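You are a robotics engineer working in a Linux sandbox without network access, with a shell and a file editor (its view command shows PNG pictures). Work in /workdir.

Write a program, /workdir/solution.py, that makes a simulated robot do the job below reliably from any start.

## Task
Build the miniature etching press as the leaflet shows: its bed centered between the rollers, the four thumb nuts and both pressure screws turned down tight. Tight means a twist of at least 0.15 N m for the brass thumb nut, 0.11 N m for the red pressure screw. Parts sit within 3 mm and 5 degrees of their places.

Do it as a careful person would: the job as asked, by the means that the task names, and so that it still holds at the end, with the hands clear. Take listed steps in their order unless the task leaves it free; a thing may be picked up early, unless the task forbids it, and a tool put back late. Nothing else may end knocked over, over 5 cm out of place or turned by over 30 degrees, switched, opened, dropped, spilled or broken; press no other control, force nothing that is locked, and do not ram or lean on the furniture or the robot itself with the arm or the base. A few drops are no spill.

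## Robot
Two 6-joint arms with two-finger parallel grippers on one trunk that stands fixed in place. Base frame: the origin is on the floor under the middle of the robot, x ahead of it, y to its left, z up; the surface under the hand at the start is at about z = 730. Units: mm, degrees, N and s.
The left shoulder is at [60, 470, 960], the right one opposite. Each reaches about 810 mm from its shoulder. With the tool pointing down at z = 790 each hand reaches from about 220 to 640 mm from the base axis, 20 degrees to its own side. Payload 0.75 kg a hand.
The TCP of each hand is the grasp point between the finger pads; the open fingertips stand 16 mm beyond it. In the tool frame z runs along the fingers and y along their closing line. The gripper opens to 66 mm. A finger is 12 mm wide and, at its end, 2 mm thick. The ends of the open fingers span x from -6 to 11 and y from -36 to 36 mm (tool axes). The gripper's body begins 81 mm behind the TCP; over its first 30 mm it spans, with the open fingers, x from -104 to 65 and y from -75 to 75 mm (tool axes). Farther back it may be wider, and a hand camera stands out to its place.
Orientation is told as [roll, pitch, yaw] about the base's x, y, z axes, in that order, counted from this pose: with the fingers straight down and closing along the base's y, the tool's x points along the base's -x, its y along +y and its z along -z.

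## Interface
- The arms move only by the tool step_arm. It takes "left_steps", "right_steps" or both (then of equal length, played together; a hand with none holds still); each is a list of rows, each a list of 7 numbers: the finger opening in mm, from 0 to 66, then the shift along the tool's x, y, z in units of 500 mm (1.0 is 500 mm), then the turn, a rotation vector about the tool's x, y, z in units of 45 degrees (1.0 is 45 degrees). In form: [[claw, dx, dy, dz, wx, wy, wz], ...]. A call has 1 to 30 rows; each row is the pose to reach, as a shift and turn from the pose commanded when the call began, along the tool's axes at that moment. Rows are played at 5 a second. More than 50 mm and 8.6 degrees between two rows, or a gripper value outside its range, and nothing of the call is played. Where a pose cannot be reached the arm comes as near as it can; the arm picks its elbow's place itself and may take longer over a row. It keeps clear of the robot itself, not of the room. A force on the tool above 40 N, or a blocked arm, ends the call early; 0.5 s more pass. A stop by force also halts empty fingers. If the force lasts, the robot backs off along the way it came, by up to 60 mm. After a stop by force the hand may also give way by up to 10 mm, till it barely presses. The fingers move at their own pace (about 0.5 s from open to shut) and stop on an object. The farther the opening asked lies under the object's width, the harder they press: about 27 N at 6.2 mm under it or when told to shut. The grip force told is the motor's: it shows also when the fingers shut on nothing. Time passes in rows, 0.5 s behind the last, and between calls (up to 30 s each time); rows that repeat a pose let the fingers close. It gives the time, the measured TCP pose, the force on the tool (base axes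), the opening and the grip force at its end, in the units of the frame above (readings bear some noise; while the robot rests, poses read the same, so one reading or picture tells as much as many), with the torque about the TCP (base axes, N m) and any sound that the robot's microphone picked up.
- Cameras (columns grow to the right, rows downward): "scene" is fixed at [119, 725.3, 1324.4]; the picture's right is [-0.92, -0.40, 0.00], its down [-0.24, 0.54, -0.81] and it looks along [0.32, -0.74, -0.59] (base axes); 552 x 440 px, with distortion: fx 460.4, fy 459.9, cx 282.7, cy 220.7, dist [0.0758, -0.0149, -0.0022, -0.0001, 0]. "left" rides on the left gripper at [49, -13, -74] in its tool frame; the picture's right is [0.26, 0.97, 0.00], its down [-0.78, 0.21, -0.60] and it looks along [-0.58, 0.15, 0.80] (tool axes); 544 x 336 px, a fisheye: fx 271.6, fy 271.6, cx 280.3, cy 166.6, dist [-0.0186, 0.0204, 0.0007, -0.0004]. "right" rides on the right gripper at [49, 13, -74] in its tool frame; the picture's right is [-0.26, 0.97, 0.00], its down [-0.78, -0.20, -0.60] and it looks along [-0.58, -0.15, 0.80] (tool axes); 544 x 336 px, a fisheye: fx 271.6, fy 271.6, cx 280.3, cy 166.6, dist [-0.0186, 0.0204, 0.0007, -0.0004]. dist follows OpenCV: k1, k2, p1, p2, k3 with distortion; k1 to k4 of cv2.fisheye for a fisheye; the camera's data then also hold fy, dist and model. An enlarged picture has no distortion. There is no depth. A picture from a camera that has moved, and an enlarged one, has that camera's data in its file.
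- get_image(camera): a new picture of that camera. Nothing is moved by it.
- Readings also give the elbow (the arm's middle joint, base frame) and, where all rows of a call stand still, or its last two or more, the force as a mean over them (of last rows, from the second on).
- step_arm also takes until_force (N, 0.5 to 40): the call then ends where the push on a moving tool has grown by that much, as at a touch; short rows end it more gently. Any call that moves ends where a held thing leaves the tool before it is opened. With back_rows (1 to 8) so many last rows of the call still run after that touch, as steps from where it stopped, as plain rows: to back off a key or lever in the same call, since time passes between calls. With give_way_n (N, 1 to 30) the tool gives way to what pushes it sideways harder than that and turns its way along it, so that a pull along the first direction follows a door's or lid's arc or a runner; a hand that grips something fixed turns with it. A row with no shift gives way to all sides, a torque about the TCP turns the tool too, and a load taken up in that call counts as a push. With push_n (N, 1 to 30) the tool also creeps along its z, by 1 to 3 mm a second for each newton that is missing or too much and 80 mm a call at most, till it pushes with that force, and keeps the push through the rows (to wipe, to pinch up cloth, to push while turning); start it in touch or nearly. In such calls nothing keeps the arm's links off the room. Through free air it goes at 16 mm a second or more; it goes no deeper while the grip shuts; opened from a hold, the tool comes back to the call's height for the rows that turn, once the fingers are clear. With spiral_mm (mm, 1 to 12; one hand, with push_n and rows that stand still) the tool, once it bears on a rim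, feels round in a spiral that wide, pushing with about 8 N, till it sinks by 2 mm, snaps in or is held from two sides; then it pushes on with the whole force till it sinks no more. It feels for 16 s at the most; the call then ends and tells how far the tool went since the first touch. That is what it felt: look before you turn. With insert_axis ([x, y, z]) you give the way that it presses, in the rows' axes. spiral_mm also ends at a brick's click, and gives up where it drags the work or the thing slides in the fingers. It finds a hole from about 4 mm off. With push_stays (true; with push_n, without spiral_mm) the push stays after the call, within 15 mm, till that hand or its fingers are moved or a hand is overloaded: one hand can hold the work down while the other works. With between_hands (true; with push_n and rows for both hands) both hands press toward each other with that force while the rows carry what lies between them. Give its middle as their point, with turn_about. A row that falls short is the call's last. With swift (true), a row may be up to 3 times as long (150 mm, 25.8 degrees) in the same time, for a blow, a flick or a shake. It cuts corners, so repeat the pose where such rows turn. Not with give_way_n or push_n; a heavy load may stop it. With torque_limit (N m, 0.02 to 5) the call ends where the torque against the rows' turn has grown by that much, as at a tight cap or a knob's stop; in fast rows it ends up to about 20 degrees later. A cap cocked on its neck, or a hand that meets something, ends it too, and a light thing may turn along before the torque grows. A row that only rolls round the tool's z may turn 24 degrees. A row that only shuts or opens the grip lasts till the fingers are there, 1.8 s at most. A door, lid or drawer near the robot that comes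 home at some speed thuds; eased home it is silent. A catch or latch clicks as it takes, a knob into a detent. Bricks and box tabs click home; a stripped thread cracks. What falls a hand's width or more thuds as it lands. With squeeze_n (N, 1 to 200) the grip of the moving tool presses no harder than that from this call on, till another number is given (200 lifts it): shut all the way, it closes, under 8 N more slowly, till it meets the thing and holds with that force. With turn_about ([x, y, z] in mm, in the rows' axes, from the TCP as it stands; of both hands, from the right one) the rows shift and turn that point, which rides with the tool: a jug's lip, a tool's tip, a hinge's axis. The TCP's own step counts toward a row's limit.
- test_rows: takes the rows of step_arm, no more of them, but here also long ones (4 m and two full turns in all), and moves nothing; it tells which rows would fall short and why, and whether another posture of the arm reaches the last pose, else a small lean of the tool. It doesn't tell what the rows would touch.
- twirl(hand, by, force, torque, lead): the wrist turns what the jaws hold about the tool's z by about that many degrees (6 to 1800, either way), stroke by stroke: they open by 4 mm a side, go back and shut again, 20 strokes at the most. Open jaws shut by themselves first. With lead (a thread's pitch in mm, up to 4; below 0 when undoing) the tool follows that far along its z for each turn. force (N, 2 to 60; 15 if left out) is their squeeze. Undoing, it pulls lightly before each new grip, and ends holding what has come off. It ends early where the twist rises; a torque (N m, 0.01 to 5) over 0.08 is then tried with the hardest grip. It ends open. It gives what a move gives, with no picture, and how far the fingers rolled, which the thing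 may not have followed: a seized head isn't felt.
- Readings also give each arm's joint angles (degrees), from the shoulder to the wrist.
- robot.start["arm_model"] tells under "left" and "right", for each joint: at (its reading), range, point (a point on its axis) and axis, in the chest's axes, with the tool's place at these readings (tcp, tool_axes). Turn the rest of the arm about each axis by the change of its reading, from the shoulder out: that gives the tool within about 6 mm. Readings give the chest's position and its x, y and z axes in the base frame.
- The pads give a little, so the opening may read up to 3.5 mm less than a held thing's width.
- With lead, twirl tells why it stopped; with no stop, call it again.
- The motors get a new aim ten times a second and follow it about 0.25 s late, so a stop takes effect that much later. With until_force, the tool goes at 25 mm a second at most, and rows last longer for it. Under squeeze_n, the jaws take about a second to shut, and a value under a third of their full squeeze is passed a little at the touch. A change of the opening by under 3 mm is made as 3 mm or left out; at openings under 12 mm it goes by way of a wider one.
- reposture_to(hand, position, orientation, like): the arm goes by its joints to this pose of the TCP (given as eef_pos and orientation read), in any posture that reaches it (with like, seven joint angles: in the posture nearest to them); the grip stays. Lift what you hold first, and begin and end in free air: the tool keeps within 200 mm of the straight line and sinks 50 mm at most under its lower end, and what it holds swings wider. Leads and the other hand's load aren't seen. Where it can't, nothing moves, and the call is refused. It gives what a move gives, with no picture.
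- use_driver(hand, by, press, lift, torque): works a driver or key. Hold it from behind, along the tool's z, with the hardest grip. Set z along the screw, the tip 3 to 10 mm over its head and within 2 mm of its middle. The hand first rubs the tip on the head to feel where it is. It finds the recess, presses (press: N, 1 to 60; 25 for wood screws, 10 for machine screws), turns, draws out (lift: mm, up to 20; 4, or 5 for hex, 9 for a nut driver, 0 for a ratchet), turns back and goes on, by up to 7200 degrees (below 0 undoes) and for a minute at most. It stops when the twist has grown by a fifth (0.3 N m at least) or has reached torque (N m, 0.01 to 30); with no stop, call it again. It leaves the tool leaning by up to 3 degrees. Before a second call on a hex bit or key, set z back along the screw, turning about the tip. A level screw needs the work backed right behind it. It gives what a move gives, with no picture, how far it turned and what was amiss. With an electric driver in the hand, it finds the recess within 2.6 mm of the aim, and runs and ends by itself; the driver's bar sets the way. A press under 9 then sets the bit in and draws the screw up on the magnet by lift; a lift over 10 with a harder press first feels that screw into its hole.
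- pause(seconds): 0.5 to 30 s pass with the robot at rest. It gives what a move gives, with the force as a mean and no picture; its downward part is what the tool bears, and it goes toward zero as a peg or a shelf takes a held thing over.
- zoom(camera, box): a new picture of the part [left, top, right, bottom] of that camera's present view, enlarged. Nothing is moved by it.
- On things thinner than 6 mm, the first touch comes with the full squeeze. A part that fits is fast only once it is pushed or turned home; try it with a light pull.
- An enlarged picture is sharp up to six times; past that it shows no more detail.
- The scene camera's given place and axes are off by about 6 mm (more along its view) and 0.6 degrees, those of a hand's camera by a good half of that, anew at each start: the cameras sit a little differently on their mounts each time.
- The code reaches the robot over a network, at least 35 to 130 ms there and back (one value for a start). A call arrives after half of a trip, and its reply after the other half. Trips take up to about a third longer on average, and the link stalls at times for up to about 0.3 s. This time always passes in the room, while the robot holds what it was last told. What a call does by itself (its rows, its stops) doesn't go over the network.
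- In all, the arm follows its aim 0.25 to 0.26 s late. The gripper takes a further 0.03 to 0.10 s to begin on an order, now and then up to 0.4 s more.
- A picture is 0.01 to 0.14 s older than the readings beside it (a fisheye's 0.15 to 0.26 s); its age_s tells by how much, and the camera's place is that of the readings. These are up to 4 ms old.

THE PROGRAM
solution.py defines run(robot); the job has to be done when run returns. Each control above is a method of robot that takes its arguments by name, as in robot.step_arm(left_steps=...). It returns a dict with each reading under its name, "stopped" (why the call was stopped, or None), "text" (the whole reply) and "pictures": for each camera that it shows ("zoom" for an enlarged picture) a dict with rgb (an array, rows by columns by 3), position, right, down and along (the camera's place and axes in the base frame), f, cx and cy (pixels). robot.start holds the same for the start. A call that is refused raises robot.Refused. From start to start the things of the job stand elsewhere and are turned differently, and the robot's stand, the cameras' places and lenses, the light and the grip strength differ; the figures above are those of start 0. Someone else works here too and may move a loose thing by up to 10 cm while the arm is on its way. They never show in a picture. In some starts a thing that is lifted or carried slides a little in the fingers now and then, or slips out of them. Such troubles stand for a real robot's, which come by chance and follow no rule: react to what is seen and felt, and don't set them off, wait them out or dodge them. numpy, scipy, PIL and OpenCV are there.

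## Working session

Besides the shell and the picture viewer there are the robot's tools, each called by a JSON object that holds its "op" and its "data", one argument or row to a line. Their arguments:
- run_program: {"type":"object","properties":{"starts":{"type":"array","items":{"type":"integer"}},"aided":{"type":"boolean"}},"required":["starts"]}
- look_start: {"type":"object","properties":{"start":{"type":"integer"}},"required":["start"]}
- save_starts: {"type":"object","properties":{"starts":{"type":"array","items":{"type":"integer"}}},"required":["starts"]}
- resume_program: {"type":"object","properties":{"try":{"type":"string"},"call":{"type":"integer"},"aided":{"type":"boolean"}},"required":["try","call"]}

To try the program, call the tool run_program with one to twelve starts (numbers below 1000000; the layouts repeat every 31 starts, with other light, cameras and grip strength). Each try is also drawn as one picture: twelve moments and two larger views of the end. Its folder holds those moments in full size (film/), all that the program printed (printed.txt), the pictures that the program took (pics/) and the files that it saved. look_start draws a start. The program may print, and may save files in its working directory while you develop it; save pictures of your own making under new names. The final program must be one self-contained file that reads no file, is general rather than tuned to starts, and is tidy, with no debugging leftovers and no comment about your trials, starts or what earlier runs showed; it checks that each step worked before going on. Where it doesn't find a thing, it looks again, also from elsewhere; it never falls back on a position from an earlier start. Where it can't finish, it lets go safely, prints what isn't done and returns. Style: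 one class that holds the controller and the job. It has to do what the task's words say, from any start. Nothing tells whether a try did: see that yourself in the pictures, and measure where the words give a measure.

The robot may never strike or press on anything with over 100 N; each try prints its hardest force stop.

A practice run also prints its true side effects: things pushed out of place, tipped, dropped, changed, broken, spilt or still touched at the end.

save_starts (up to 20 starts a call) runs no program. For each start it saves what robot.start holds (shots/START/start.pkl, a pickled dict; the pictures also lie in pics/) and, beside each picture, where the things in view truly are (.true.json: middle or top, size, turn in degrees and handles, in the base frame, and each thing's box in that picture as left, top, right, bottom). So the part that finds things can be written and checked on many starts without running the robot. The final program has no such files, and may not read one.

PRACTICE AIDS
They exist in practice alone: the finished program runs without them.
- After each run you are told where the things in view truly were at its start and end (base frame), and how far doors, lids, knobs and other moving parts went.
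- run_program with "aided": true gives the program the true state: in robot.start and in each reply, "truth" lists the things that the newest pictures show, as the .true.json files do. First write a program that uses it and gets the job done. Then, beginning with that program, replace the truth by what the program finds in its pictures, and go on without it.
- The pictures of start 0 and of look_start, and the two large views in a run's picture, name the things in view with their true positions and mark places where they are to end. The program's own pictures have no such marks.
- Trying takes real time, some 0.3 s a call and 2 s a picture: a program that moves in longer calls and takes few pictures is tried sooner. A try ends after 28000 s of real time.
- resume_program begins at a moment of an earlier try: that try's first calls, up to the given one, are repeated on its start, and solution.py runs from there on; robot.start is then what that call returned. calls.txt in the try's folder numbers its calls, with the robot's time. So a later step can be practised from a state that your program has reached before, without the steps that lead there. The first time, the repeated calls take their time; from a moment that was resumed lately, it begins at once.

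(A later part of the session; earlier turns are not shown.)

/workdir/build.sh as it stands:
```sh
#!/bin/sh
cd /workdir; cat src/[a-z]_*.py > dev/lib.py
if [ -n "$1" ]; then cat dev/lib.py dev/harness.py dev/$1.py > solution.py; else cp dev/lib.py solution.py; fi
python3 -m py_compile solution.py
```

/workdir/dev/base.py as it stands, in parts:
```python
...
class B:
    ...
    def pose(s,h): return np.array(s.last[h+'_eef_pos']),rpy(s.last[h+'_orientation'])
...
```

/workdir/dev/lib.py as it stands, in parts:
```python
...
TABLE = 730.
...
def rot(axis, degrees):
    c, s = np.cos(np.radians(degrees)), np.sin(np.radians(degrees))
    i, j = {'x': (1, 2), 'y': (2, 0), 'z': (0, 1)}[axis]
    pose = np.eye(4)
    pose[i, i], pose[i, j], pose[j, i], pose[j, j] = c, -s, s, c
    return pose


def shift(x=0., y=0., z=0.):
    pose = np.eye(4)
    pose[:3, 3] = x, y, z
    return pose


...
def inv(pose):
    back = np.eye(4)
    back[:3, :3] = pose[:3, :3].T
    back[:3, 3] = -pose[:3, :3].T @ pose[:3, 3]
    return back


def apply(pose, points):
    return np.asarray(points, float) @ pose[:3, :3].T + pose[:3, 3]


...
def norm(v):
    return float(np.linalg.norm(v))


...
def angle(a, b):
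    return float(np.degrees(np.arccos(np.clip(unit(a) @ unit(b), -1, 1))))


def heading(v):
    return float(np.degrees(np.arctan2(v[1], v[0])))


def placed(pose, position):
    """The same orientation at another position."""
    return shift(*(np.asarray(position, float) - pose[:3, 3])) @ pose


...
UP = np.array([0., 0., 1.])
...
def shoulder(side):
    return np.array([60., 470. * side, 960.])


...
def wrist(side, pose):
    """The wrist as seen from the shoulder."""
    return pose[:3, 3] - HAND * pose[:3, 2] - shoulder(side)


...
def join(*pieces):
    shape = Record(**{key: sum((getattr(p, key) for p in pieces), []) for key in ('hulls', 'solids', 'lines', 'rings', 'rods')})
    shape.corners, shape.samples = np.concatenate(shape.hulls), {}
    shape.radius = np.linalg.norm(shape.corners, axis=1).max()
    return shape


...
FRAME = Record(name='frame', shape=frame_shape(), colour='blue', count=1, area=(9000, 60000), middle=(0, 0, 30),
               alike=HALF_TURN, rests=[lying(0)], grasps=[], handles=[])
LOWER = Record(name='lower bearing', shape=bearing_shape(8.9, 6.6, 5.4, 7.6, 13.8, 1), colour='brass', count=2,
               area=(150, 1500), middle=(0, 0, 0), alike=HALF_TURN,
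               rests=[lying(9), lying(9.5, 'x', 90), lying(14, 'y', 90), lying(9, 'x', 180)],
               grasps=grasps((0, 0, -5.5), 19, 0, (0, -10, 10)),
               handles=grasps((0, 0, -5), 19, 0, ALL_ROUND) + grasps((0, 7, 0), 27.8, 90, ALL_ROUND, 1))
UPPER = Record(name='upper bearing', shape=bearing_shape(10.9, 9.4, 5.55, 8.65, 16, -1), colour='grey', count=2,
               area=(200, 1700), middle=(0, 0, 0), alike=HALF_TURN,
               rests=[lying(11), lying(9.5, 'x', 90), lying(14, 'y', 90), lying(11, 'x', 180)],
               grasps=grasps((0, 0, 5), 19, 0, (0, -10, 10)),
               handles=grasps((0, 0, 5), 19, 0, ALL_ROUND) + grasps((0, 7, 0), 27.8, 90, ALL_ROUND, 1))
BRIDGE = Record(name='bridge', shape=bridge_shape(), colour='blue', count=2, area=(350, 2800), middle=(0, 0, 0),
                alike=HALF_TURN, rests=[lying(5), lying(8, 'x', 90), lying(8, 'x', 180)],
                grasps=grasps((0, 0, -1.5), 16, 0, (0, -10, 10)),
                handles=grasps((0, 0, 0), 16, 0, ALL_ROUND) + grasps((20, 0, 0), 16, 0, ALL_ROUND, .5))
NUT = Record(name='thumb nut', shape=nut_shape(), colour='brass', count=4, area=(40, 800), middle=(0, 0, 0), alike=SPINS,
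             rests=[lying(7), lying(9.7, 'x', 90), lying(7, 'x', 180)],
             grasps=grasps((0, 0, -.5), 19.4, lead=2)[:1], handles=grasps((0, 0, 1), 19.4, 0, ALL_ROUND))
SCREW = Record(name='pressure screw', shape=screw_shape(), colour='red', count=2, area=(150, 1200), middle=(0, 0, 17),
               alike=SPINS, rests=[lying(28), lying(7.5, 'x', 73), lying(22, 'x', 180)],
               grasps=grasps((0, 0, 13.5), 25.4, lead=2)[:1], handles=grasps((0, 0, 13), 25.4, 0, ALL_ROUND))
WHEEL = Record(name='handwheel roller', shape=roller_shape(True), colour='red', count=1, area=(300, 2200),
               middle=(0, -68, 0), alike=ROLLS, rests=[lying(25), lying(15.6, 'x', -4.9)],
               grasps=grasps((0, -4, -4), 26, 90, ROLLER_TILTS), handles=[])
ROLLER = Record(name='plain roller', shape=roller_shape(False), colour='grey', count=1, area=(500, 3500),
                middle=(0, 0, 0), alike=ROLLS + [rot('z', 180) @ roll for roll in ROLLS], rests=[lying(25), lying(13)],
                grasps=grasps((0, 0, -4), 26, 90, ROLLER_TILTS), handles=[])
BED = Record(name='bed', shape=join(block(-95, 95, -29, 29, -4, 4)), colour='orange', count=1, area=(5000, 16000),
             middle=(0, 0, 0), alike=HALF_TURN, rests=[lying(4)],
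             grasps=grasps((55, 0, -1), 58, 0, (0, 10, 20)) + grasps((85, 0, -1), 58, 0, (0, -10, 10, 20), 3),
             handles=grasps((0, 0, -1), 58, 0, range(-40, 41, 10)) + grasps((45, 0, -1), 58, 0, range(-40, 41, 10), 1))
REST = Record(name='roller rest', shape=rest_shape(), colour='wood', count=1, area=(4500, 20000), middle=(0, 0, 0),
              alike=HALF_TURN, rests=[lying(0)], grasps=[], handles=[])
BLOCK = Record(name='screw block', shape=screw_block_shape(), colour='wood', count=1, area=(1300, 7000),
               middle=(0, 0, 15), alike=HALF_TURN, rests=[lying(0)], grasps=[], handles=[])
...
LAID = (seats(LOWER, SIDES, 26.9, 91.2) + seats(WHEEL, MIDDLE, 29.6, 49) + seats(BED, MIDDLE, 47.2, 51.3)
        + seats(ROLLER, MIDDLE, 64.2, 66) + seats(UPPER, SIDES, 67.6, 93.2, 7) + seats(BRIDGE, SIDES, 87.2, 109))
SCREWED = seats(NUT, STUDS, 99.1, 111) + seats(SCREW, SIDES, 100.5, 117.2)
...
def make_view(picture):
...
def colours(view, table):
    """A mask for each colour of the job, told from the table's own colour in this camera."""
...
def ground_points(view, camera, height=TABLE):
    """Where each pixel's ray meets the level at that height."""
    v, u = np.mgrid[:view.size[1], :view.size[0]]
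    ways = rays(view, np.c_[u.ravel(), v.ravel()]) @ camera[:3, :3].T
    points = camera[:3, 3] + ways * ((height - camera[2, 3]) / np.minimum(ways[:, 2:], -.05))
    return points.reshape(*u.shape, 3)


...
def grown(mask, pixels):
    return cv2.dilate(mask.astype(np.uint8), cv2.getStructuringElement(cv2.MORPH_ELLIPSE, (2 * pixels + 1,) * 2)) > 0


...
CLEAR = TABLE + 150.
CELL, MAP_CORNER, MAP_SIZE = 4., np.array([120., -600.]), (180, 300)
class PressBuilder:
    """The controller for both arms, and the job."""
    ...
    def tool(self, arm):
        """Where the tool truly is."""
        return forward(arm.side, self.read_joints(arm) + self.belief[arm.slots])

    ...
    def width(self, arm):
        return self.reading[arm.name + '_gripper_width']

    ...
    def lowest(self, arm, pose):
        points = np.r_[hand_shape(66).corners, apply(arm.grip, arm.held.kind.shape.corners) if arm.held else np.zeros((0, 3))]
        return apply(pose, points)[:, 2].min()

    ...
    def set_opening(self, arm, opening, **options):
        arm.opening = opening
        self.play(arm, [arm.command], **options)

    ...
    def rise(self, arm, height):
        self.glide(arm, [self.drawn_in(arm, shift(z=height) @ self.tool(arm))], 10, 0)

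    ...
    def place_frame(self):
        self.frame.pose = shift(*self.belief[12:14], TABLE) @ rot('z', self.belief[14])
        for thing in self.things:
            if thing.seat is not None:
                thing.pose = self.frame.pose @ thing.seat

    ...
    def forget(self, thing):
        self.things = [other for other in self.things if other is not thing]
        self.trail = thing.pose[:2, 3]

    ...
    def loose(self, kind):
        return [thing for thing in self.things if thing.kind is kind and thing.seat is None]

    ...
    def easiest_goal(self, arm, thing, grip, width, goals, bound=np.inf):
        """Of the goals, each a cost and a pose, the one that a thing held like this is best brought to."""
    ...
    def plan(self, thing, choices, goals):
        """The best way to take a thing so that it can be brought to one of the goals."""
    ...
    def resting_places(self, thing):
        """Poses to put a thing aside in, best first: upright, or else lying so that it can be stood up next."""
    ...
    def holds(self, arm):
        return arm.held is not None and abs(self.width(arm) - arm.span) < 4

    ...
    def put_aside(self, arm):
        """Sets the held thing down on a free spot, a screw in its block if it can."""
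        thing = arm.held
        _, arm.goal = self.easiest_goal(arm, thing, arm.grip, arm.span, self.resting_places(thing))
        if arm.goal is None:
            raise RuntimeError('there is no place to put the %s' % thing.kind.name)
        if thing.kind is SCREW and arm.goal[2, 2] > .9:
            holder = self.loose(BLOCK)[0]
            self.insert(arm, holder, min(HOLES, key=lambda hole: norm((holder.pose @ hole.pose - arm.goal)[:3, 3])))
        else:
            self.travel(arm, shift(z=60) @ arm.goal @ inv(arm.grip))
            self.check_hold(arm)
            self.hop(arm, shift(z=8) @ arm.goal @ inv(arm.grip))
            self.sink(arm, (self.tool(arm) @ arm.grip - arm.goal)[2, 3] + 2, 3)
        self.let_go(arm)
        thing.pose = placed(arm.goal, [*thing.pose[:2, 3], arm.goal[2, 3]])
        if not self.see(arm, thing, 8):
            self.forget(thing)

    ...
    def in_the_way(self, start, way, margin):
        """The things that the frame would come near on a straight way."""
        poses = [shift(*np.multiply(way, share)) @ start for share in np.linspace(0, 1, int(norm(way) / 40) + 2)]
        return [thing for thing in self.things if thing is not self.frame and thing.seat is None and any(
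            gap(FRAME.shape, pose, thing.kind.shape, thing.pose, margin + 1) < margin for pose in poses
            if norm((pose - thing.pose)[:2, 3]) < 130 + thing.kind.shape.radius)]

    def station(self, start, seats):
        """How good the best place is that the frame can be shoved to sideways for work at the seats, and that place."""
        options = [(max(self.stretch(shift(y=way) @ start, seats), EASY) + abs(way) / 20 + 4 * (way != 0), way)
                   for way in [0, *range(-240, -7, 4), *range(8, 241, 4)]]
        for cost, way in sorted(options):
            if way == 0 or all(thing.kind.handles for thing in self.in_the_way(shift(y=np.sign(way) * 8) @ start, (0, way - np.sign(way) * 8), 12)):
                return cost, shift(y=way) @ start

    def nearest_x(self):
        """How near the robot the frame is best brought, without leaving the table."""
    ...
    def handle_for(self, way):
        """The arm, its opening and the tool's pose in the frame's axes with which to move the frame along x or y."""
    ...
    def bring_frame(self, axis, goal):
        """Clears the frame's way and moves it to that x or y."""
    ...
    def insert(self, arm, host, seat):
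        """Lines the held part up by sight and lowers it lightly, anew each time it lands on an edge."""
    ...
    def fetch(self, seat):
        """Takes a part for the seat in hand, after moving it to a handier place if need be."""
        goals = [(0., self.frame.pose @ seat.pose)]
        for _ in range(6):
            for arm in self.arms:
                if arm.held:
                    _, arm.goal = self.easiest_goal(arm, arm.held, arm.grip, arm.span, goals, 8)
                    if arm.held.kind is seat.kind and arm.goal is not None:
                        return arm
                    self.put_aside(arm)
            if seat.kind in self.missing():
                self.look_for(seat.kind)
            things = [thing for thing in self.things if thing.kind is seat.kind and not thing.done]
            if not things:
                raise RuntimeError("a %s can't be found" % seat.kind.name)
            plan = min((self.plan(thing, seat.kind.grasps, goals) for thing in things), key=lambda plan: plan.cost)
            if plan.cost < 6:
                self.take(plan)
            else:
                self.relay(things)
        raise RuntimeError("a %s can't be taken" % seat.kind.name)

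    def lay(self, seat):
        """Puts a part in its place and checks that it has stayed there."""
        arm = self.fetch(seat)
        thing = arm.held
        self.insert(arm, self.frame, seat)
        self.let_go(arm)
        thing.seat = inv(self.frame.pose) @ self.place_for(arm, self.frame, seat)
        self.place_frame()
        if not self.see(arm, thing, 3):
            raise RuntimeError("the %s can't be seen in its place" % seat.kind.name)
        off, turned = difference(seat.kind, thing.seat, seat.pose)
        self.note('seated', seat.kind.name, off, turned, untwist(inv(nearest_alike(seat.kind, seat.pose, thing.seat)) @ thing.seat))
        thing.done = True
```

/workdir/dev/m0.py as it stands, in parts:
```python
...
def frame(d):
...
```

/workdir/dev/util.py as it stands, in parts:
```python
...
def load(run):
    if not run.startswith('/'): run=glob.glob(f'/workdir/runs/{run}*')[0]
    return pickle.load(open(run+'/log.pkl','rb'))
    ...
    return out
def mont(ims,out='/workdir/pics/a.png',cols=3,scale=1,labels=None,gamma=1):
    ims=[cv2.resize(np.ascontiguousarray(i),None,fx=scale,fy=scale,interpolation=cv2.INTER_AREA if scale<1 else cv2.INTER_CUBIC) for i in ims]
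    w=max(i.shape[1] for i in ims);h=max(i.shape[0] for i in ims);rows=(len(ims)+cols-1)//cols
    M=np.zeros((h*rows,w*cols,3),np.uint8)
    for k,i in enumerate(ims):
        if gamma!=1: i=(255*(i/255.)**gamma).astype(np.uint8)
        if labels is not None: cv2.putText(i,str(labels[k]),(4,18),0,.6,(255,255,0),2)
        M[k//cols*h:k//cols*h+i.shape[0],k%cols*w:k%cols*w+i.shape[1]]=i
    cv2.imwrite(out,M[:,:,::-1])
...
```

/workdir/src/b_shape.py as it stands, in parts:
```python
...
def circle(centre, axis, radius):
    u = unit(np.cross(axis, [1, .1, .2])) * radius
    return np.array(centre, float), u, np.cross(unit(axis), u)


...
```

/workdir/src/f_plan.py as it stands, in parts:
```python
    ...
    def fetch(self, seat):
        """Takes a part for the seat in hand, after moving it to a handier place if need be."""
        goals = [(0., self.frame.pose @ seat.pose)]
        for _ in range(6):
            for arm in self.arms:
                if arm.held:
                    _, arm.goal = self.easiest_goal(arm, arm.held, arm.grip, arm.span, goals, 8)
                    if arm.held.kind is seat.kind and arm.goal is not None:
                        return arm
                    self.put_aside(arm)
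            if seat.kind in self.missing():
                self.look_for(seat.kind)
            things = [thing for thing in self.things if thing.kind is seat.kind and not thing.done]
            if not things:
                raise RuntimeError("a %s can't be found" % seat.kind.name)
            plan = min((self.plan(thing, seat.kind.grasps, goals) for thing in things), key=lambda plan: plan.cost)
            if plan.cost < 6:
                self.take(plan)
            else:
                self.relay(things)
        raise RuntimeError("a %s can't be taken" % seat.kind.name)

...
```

```bash
cd /workdir
python3 - <<'E'
import re
p='/workdir/src/f_plan.py'
s=open(p).read()
s=s.replace("""            things = [thing for thing in self.things if thing.kind is seat.kind and not thing.done]
""","""            things = [thing for thing in self.things if thing.kind is seat.kind and not thing.done]
            things = [thing for thing in things if thing.seat is not None] or things
""")
s=s.replace("""        thing.done = True
""","""        if off > 2.5 or turned > 4:
            raise RuntimeError("the %s isn't down in its place" % seat.kind.name)
        thing.done = True
""")
open(p,'w').write(s)
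E
cat > src/g_job.py <<'E'
    # ------------------------------------------------------------ the job

    def recover(self, arm):
        """Gets a hand up and clear after something went wrong; it keeps only a part that it still holds."""
        if arm.held and not self.holds(arm):
            arm.held.pose = self.tool(arm) @ arm.grip
            self.forget(arm.held)
            arm.held = None
        if not arm.held and arm.opening < self.width(arm) + 3:
            self.set_opening(arm, min(self.width(arm) + 8, 66))
        self.rise(arm, max(CLEAR - self.lowest(arm, self.tool(arm)), 0))

    def persist(self, step, *arguments, tries=5):
        """Does a step, anew from a safe state whenever it goes wrong."""
        for attempt in range(tries):
            try:
                for arm in self.arms if attempt else ():
                    self.recover(arm)
                return step(*arguments)
            except (RuntimeError, self.robot.Refused) as error:
                print('once more:', error)
                trouble = error
        raise RuntimeError(trouble)

    def move_for(self, seats):
        self.bring_frame(1, self.station(self.frame.pose, seats)[1][1, 3])
E
cat > dev/offplan.py <<'E'
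import sys,json,pickle,time
sys.path.insert(0,'/workdir/dev')
from lib import *
np.set_printoptions(precision=0,suppress=True,linewidth=200)
NAMES={'handwheel roller':WHEEL,'miniature press bed':BED,'plain steel roller':ROLLER,'brass lower bearing':LOWER,'black upper bearing':UPPER,'press bridge':BRIDGE,'brass thumb nut':NUT,'red pressure screw':SCREW,'screw block':BLOCK}
class R: pass
def world(k):
    r=R(); r.start=pickle.load(open(f'/workdir/shots/{k}/start.pkl','rb'))
    s=PressBuilder(r); seen={}
    for c in('scene','left','right'):
        for t in json.load(open(f'/workdir/shots/{k}/pics/000_{c}.true.json'))['things']:
            seen[(t['name'],tuple(t['centre']))]=t
    return s,list(seen.values())
if __name__=='__main__':
    for k in range(20):
        s,T=world(k)
        print(k,sorted({t['name'] for t in T}-set(NAMES)),len(T),[ (t['centre'],t['yaw']) for t in T if 'frame' in t['name'] or 'rest' in t['name']])
E
./build.sh && python3 dev/offplan.py
```

```text
0 [] 16 []
1 ['miniature press frame'] 16 [([515.0, 30.0, 782.0], -90.0)]
2 ['miniature press frame'] 16 [([465.0, -70.0, 782.0], -90.0)]
3 [] 16 []
4 ['roller rest'] 16 [([441.0, -137.0, 743.0], -123.0)]
5 [] 16 []
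6 ['miniature press frame'] 16 [([515.0, 30.0, 782.0], -90.0)]
7 ['miniature press frame'] 16 [([515.0, -20.0, 782.0], -90.0)]
8 [] 16 []
9 ['miniature press frame'] 16 [([515.0, 30.0, 782.0], -90.0)]
10 ['miniature press frame'] 16 [([465.0, -70.0, 782.0], -90.0)]
11 ['roller rest'] 16 [([511.0, -186.0, 743.0], -65.0)]
12 ['miniature press frame'] 16 [([415.0, -20.0, 782.0], -90.0)]
13 ['roller rest'] 16 [([490.0, -186.0, 743.0], -81.0)]
14 ['roller rest'] 16 [([449.0, -98.0, 743.0], -93.0)]
15 ['miniature press frame'] 16 [([465.0, 80.0, 782.0], -90.0)]
16 [] 16 []
17 ['miniature press frame'] 16 [([465.0, 30.0, 782.0], -90.0)]
18 ['miniature press frame'] 16 [([415.0, 80.0, 782.0], -90.0)]
19 ['miniature press frame'] 16 [([515.0, 80.0, 782.0], -90.0)]
```

```bash
cd /workdir && cat > /tmp/a.py <<'E'
import sys; sys.path.insert(0,'/workdir/dev')
from offplan import *
for k in range(20):
    s,T=world(k)
    p=s.robot.start['pictures']['scene']; v=make_view(p)
    tab=np.median(v.tone[250:400,100:300,1:].reshape(-1,2),axis=0)
    m=colours(v,tab)['blue']
    g=ground_points(v,v.told,TABLE+30)
    m&=(g[...,0]<640)&(g[...,0]>300)&(abs(g[...,1])<200)
    n,lab,st,ce=cv2.connectedComponentsWithStats(grown(m,1).astype(np.uint8))
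    i=1+st[1:,4].argmax()
    c=g[lab==i].mean(0)
    from collections import Counter
    cnt=Counter(t['name'] for t in T)
    print(k,c[:2],[t['centre'] for t in T if 'frame' in t['name']],{n:NAMES[n].count-cnt[n] for n in NAMES if NAMES[n].count!=cnt[n]})
E
python3 /tmp/a.py
```

```text
0 [497.  38.] [] {}
1 [510.  19.] [[515.0, 30.0, 782.0]] {'screw block': 1}
2 [ 451. -108.] [[465.0, -70.0, 782.0]] {'screw block': 1}
3 [402. 148.] [] {}
4 [412.  29.] [] {'screw block': 1}
5 [459.  76.] [] {}
6 [514.  24.] [[515.0, 30.0, 782.0]] {'screw block': 1}
7 [553. -44.] [[515.0, -20.0, 782.0]] {'screw block': 1}
8 [429.  71.] [] {}
9 [510.  35.] [[515.0, 30.0, 782.0]] {'screw block': 1}
10 [438. -80.] [[465.0, -70.0, 782.0]] {'screw block': 1}
11 [500. -17.] [] {'screw block': 1}
12 [373. -42.] [[415.0, -20.0, 782.0]] {'screw block': 1}
13 [405.  48.] [] {'screw block': 1}
14 [356.  84.] [] {'screw block': 1}
15 [452.  85.] [[465.0, 80.0, 782.0]] {'screw block': 1}
16 [513. -28.] [] {}
17 [457.  14.] [[465.0, 30.0, 782.0]] {'screw block': 1}
18 [396.  80.] [[415.0, 80.0, 782.0]] {'screw block': 1}
19 [510. 102.] [[515.0, 80.0, 782.0]] {'screw block': 1}
```

```bash
cd /workdir && cat > dev/offplan.py <<'E'
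import sys,json,pickle,time
sys.path.insert(0,'/workdir/dev')
from lib import *
np.set_printoptions(precision=0,suppress=True,linewidth=200)
NAMES={'handwheel roller':WHEEL,'miniature press bed':BED,'plain steel roller':ROLLER,'brass lower bearing':LOWER,'black upper bearing':UPPER,'press bridge':BRIDGE,'brass thumb nut':NUT,'red pressure screw':SCREW,'screw block':BLOCK}
FR={0:(515,30),5:(465,80),3:(415,80),4:(415,30),8:(415,80),11:(515,-20),13:(415,30),14:(415,80),16:(515,-20)}
class R: Refused=ValueError
class Off(PressBuilder):
    def take(s,plan):
        a=plan.arm; t=plan.thing
        s.out.append('%s:%s(%d,%d)c%.1f t%d'%(a.name[0],t.kind.name.split()[0][:5],*t.pose[:2,3],plan.cost,angle(-(t.pose@plan.tool)[:3,2],UP)))
        a.held,a.span,a.grip=t,plan.width-1,plan.grip; t.seat=None
    def put_aside(s,arm):
        t=arm.held
        _,g=s.easiest_goal(arm,t,arm.grip,arm.span,s.resting_places(t))
        if g is None: raise RuntimeError('no place')
        t.pose=g; arm.held=None; s.out.append('ASIDE(%d,%d,%d)'%tuple(g[:3,3]))
    def move_frame(s,way):
        arm,o,h=s.handle_for(way)
        b=s.in_the_way(s.frame.pose,way,12)
        if b: raise RuntimeError('way blocked by '+b[0].kind.name)
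        s.belief[12:14]+=way; s.place_frame(); s.out.append('FRAME %s->%s'%(arm.name[0],s.belief[12:14]))
    def lay(s,seat):
        arm=s.fetch(seat); t=arm.held; arm.held=None
        tool=arm.goal@inv(arm.grip)
        s.out.append('r%d t%d'%(norm(wrist(arm.side,shift(z=seat.entry)@tool)),angle(-tool[:3,2],UP)))
        t.seat=inv(s.frame.pose)@arm.goal; t.done=True; s.place_frame()
    def look_for(s,k): pass
def world(k):
    r=R(); r.start=pickle.load(open(f'/workdir/shots/{k}/start.pkl','rb'))
    s=Off(r); seen={}; s.out=[]
    for c in('scene','left','right'):
        for t in json.load(open(f'/workdir/shots/{k}/pics/000_{c}.true.json'))['things']:
            seen[(t['name'],tuple(t['centre']))]=t
    T=list(seen.values())
    f=FR.get(k) or [t['centre'][:2] for t in T if 'frame' in t['name']][0]
    s.frame=Record(kind=FRAME,pose=None,seat=None,done=True); s.things=[s.frame]; s.belief[12:14]=f; s.place_frame(); s.middle=np.array(f)
    add=lambda kind,p: s.things.append(Record(kind=kind,pose=p,seat=None,done=False))
    for t in T:
        kind=NAMES.get(t['name'])
        if kind is None or kind is BLOCK: continue
        rest=kind.rests[1 if kind is SCREW and t['tilt']>50 else 0]
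        p=shift(*t['centre'][:2],TABLE)@rot('z',t['yaw']+90)@rest
        if kind is WHEEL: p=p@shift(y=10)
        add(kind,p)
    w,ro=s.loose(WHEEL)[0],s.loose(ROLLER)[0]
    add(REST,placed(w.pose,[*(w.pose+ro.pose)[:2,3]/2,TABLE]))
    sc=[t for t in s.loose(SCREW) if t.pose[2,2]>.9]
    if len(sc)==2: add(BLOCK,shift(*(sc[0].pose+sc[1].pose)[:2,3]/2,TABLE)@rot('z',heading((sc[0].pose-sc[1].pose)[:2,3])))
    else: add(BLOCK,placed(sc[0].pose,[*sc[0].pose[:2,3],TABLE])@shift(y=26)@rot('z',90))
    X,Y=np.mgrid[:MAP_SIZE[0],:MAP_SIZE[1]]*CELL+MAP_CORNER[:,None,None]
    s.bare=(X>f[0]-225)&(X<f[0]+230)&(abs(Y-f[1])<520)
    return s
if __name__=='__main__':
    for k in map(int,sys.argv[1:]) if sys.argv[1:] else range(20):
        s=world(k); t=time.time()
        try:
            s.bring_frame(0,s.nearest_x())
            for seats in LAID,SCREWED:
                s.move_for(seats)
                for seat in seats: s.lay(seat)
        except RuntimeError as e: s.out.append('!!!! %s'%e)
        print(k,s.middle,'%.0fs'%(time.time()-t),' '.join(s.out),flush=True)
E
python3 dev/offplan.py 5 0 9 4
```

```text
5 [465  80] 4s FRAME l->[306.  80.] FRAME l->[306.  44.] l:lower(320,248)c0.0 t0 r535 t0 l:lower(716,293)c6.5 t30 ASIDE(380,480,739) l:lower(380,480)c0.1 t0 r463 t0 r:handw(512,-117)c0.5 t10 r555 t10 l:bed(485,263)c0.4 t10 r547 t10 r:plain(580,-111)c1.3 t22 r541 t10 l:upper(268,264)c0.0 t0 ASIDE(360,300,741) l:upper(360,300)c0.0 t0 ASIDE(360,300,741) l:upper(360,300)c0.0 t0 ASIDE(360,300,741) l:upper(360,300)c0.0 t0 ASIDE(360,300,741) l:upper(360,300)c0.0 t0 ASIDE(360,300,741) l:upper(360,300)c0.0 t0 ASIDE(360,300,741) !!!! a upper bearing can't be taken
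0 [515  30] 4s l:lower(387,-50)c2.0 t10 ASIDE(340,240,739) FRAME l->[354.  30.] l:lower(340,240)c0.3 t0 r570 t0 l:lower(623,229)c1.9 t10 ASIDE(340,260,739) l:lower(340,260)c0.1 t0 r501 t0 r:handw(564,-172)c0.5 t10 r562 t10 l:bed(525,153)c0.5 t10 r486 t10 r:plain(631,-158)c1.8 t22 r552 t10 l:upper(547,237)c0.0 t0 ASIDE(340,260,741) l:upper(340,260)c0.0 t0 ASIDE(340,260,741) l:upper(340,260)c0.0 t0 ASIDE(340,260,741) l:upper(340,260)c0.0 t0 ASIDE(340,260,741) l:upper(340,260)c0.0 t0 ASIDE(340,260,741) l:upper(340,260)c0.0 t0 ASIDE(340,260,741) !!!! a upper bearing can't be taken
9 [515.  30.] 5s r:thumb(320,-57)c0.0 t0 ASIDE(320,-200,737) l:bridg(354,102)c0.0 t0 ASIDE(400,460,735) r:lower(482,-65)c13.9 t10 ASIDE(380,-220,739) FRAME l->[354.  30.] r:lower(380,-220)c0.0 t0 r550 t0 l:lower(510,390)c0.0 t0 r501 t0 r:handw(575,-189)c0.5 t10 r562 t10 l:bed(503,173)c0.5 t10 r486 t10 r:plain(644,-195)c1.5 t22 r552 t10 l:upper(355,284)c0.0 t0 ASIDE(340,280,741) l:upper(340,280)c0.0 t0 ASIDE(340,280,741) l:upper(340,280)c0.0 t0 ASIDE(340,280,741) l:upper(340,280)c0.0 t0 ASIDE(340,280,741) l:upper(340,280)c0.0 t0 ASIDE(340,280,741) l:upper(340,280)c0.0 t0 ASIDE(340,280,741) !!!! a upper bearing can't be taken
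4 [415  30] 3s FRAME l->[300.  30.] l:lower(368,325)c0.0 t0 r544 t0 l:lower(563,248)c0.1 t0 r471 t0 r:handw(411,-120)c0.0 t0 r554 t0 l:bed(385,214)c0.5 t10 r554 t10 r:plain(469,-157)c0.0 t0 r559 t0 l:upper(525,357)c0.0 t0 ASIDE(320,240,741) l:upper(320,240)c0.0 t0 ASIDE(320,240,741) l:upper(320,240)c0.0 t0 ASIDE(320,240,741) l:upper(320,240)c0.0 t0 ASIDE(320,240,741) l:upper(320,240)c0.0 t0 ASIDE(320,240,741) l:upper(320,240)c0.0 t0 ASIDE(320,240,741) !!!! a upper bearing can't be taken
```

```bash
cd /workdir && sed -i 's/        goals = \[(0., self.frame.pose @ seat.pose)\]/        goals = [(0., shift(z=seat.drop) @ self.frame.pose @ seat.pose)]/' src/f_plan.py && ./build.sh && (python3 dev/offplan.py 0 1 2 3 4 5 6 7 8 9 > /tmp/o1 2>&1 & python3 dev/offplan.py 10 11 12 13 14 15 16 17 18 19 > /tmp/o2 2>&1; wait); cat /tmp/o1 /tmp/o2 | sed -E 's/ [lr]:[a-z]+\([-0-9,]+\)c[0-1]\.[0-9] t[0-9]+ r5[0-6][0-9] t[0-9]+/ ./g; s/ [lr]:[a-z]+\([-0-9,]+\)c[0-1]\.[0-9] t[0-9]+ r4[0-9][0-9] t[0-9]+/ ./g'
```

```text
0 [515  30] 2s l:lower(387,-50)c2.0 t10 ASIDE(340,240,739) FRAME l->[354.  30.] l:lower(340,240)c0.3 t0 r570 t0 l:lower(623,229)c1.9 t10 ASIDE(340,260,739) . . . . l:upper(547,237)c0.4 t0 r573 t0 . l:bridg(367,377)c0.5 t0 r573 t0 . r:thumb(458,-87)c0.0 t0 ASIDE(360,-300,737) r:thumb(347,-114)c0.0 t0 ASIDE(380,-380,737) !!!! the frame is out of reach
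1 [515.  30.] 1s r:thumb(388,-21)c0.0 t0 ASIDE(360,-300,737) FRAME l->[354.  30.] l:lower(529,379)c0.3 t0 r570 t0 . . . r:plain(648,-158)c2.3 t31 r552 t10 l:upper(406,282)c0.5 t0 r573 t0 !!!! the upper bearing is out of reach
2 [465. -70.] 1s l:bridg(310,-46)c0.6 t0 ASIDE(320,260,735) FRAME r->[306. -70.] FRAME r->[306.   2.] l:lower(308,102)c0.3 t0 r572 t0 . . . . . l:upper(637,230)c2.6 t10 r520 t10 . . !!!! the frame is out of reach
3 [415  80] 2s l:upper(363,18)c1.9 t20 ASIDE(400,320,741) l:bridg(406,170)c2.2 t20 ASIDE(400,460,735) !!!! the bed is out of reach
4 [415  30] 1s FRAME l->[300.  30.] . . . . . . . . l:bridg(562,87)c3.4 t20 ASIDE(320,260,735) . r:thumb(227,-67)c0.3 t0 ASIDE(300,-220,737) !!!! the frame is out of reach
5 [465  80] 2s FRAME l->[306.  80.] FRAME l->[306.  44.] . l:lower(716,293)c6.5 t30 ASIDE(380,480,739) . . . . . . . . r:thumb(283,-79)c0.0 t0 ASIDE(400,-380,737) r:thumb(363,-53)c0.0 t0 ASIDE(300,-240,737) !!!! the frame is out of reach
6 [515.  30.] 1s r:thumb(315,-29)c0.0 t0 ASIDE(380,-380,737) FRAME l->[354.  30.] l:lower(341,293)c0.3 t0 r570 t0 l:lower(643,247)c2.3 t20 ASIDE(400,460,739) . . . . l:upper(412,298)c0.4 t0 r573 t0 . l:bridg(311,165)c0.5 t0 r573 t0 . r:thumb(387,-121)c0.0 t0 ASIDE(420,-460,737) !!!! the frame is out of reach
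7 [515. -20.] 2s FRAME r->[354. -20.] l:lower(426,87)c0.0 t0 ASIDE(360,300,739) FRAME r->[354.  24.] . . . . . l:upper(680,246)c4.4 t30 ASIDE(360,300,741) . l:upper(708,188)c8.1 t40 ASIDE(380,280,741) . . . r:thumb(338,-112)c0.0 t0 ASIDE(320,-200,737) r:thumb(440,-123)c0.0 t0 ASIDE(360,-300,737) !!!! the frame is out of reach
8 [415  80] 1s l:lower(324,129)c1.0 t0 ASIDE(460,480,739) !!!! the bridge is out of reach
9 [515.  30.] 3s r:thumb(320,-57)c0.0 t0 ASIDE(320,-200,737) l:bridg(354,102)c0.0 t0 ASIDE(400,460,735) r:lower(482,-65)c13.9 t10 ASIDE(380,-220,739) FRAME l->[354.  30.] . . . . . l:upper(355,284)c0.4 t0 r573 t0 l:upper(675,348)c3.1 t20 ASIDE(340,280,741) . l:bridg(400,460)c0.5 t0 r573 t0 . r:thumb(444,-134)c0.0 t0 ASIDE(380,-380,737) !!!! the frame is out of reach
10 [465. -70.] 2s l:bridg(328,42)c0.0 t0 ASIDE(500,380,735) l:lower(309,-88)c1.4 t10 ASIDE(280,180,739) FRAME r->[306. -70.] FRAME r->[306.   2.] l:lower(280,180)c0.3 t0 r572 t0 . . . . l:upper(350,118)c0.5 t0 r574 t0 l:upper(661,258)c2.7 t20 ASIDE(280,200,741) . . . !!!! the frame is out of reach
11 [515 -20] 1s l:upper(349,-10)c0.1 t0 ASIDE(400,460,741) l:upper(381,-66)c2.6 t10 ASIDE(460,300,741) FRAME r->[354. -20.] !!!! the bed is out of reach
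12 [415. -20.] 2s r:thumb(219,-87)c0.2 t0 ASIDE(360,-320,737) l:lower(238,-39)c5.2 t30 ASIDE(360,320,739) FRAME r->[300. -20.] l:lower(271,84)c0.0 t0 ASIDE(400,460,739) FRAME r->[300.   0.] l:lower(400,460)c0.3 t0 r571 t0 . . . . l:upper(450,285)c0.5 t0 r574 t0 . l:bridg(316,212)c0.5 t0 r574 t0 . !!!! the frame is out of reach
13 [415  30] 1s l:bridg(270,90)c0.0 t0 ASIDE(500,480,735) !!!! the bed is out of reach
14 [415  80] 4s l:upper(234,18)c3.0 t10 ASIDE(540,480,741) FRAME l->[300.  80.] FRAME l->[288.  80.] FRAME l->[288.  52.] l:lower(562,-19)c9.1 t40 ASIDE(520,400,739) . l:lower(720,297)c10.0 t40 ASIDE(520,400,739) . . . . . l:upper(244,203)c1.5 t10 ASIDE(360,240,741) . . . r:thumb(222,-96)c0.3 t0 ASIDE(280,-220,737) r:thumb(272,-37)c0.4 t10 ASIDE(360,-300,737) !!!! the frame is out of reach
15 [465.  80.] 1s r:thumb(263,4)c0.0 t0 ASIDE(300,-240,737) l:upper(295,69)c0.0 t0 ASIDE(480,460,741) FRAME l->[306.  80.] FRAME l->[306.  44.] . l:lower(688,289)c3.2 t20 ASIDE(400,380,739) . . . . . . . . !!!! the frame is out of reach
16 [515 -20] 3s r:thumb(318,-47)c0.0 t0 ASIDE(360,-300,737) l:lower(361,-58)c1.0 t10 ASIDE(340,240,739) r:bridg(385,-110)c20.3 t0 ASIDE(360,-380,735) FRAME r->[354. -20.] FRAME r->[354.  24.] . . . . . . . . . !!!! the frame is out of reach
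17 [465.  30.] 1s l:upper(332,78)c0.0 t0 ASIDE(280,180,741) FRAME l->[306.  30.] . l:lower(658,261)c2.6 t20 ASIDE(400,460,739) . . . . . !!!! the upper bearing is out of reach
18 [415.  80.] 2s l:upper(275,174)c0.0 t0 ASIDE(520,460,741) FRAME l->[300.  80.] FRAME l->[288.  80.] FRAME l->[288.  52.] . . . . . . . . . r:thumb(306,-47)c0.0 t0 ASIDE(280,-220,737) r:thumb(215,-85)c0.8 t10 ASIDE(380,-380,737) !!!! the frame is out of reach
19 [515.  80.] 2s l:bridg(354,158)c0.8 t0 ASIDE(380,480,735) r:thumb(351,88)c2.2 t20 ASIDE(380,-340,737) !!!! the bed is out of reach
```

```bash
cd /workdir && cat > dev/topmap.py <<'E'
import sys; sys.path.insert(0,'/workdir/dev')
from offplan import *
COL={'blue':(200,120,40),'brass':(30,170,200),'grey':(70,70,70),'red':(30,30,220),'orange':(40,120,230),'wood':(120,170,210)}
def draw(s,label='',sc=.5):
    im=np.full((int(720*sc),int(1100*sc),3),235,np.uint8)
    P=lambda p:np.c_[(550-p[:,1])*sc,(820-p[:,0])*sc].round().astype(np.int32)
    for t in sorted(s.things,key=lambda t:t.kind not in(REST,BLOCK,FRAME)):
        for h in t.kind.shape.hulls: cv2.fillConvexPoly(im,cv2.convexHull(P(apply(t.pose,h))),COL[t.kind.colour])
    for sd in(1,-1): cv2.circle(im,tuple(P(shoulder(sd)[None])[0].tolist()),int(594*sc),(0,0,0),1)
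    cv2.line(im,*[tuple(p) for p in P(np.array([[s.middle[0]-225,-600],[s.middle[0]-225,600]])).tolist()],(0,0,255),1)
    cv2.putText(im,label,(5,20),0,.6,(0,0,0),2); cv2.rectangle(im,(0,0),im.shape[1::-1],(0,0,0),1)
    return im
if __name__=='__main__':
    ks=list(map(int,sys.argv[1:])); ims=[draw(world(k),str(k)) for k in ks]
    while len(ims)%3: ims.append(ims[0]*0)
    cv2.imwrite('/workdir/pics/a.png',np.vstack([np.hstack(ims[i:i+3]) for i in range(0,len(ims),3)]))
E
python3 dev/topmap.py 1 17 3 8 11 13 19 14 16 && echo ok
```

```text
ok
```

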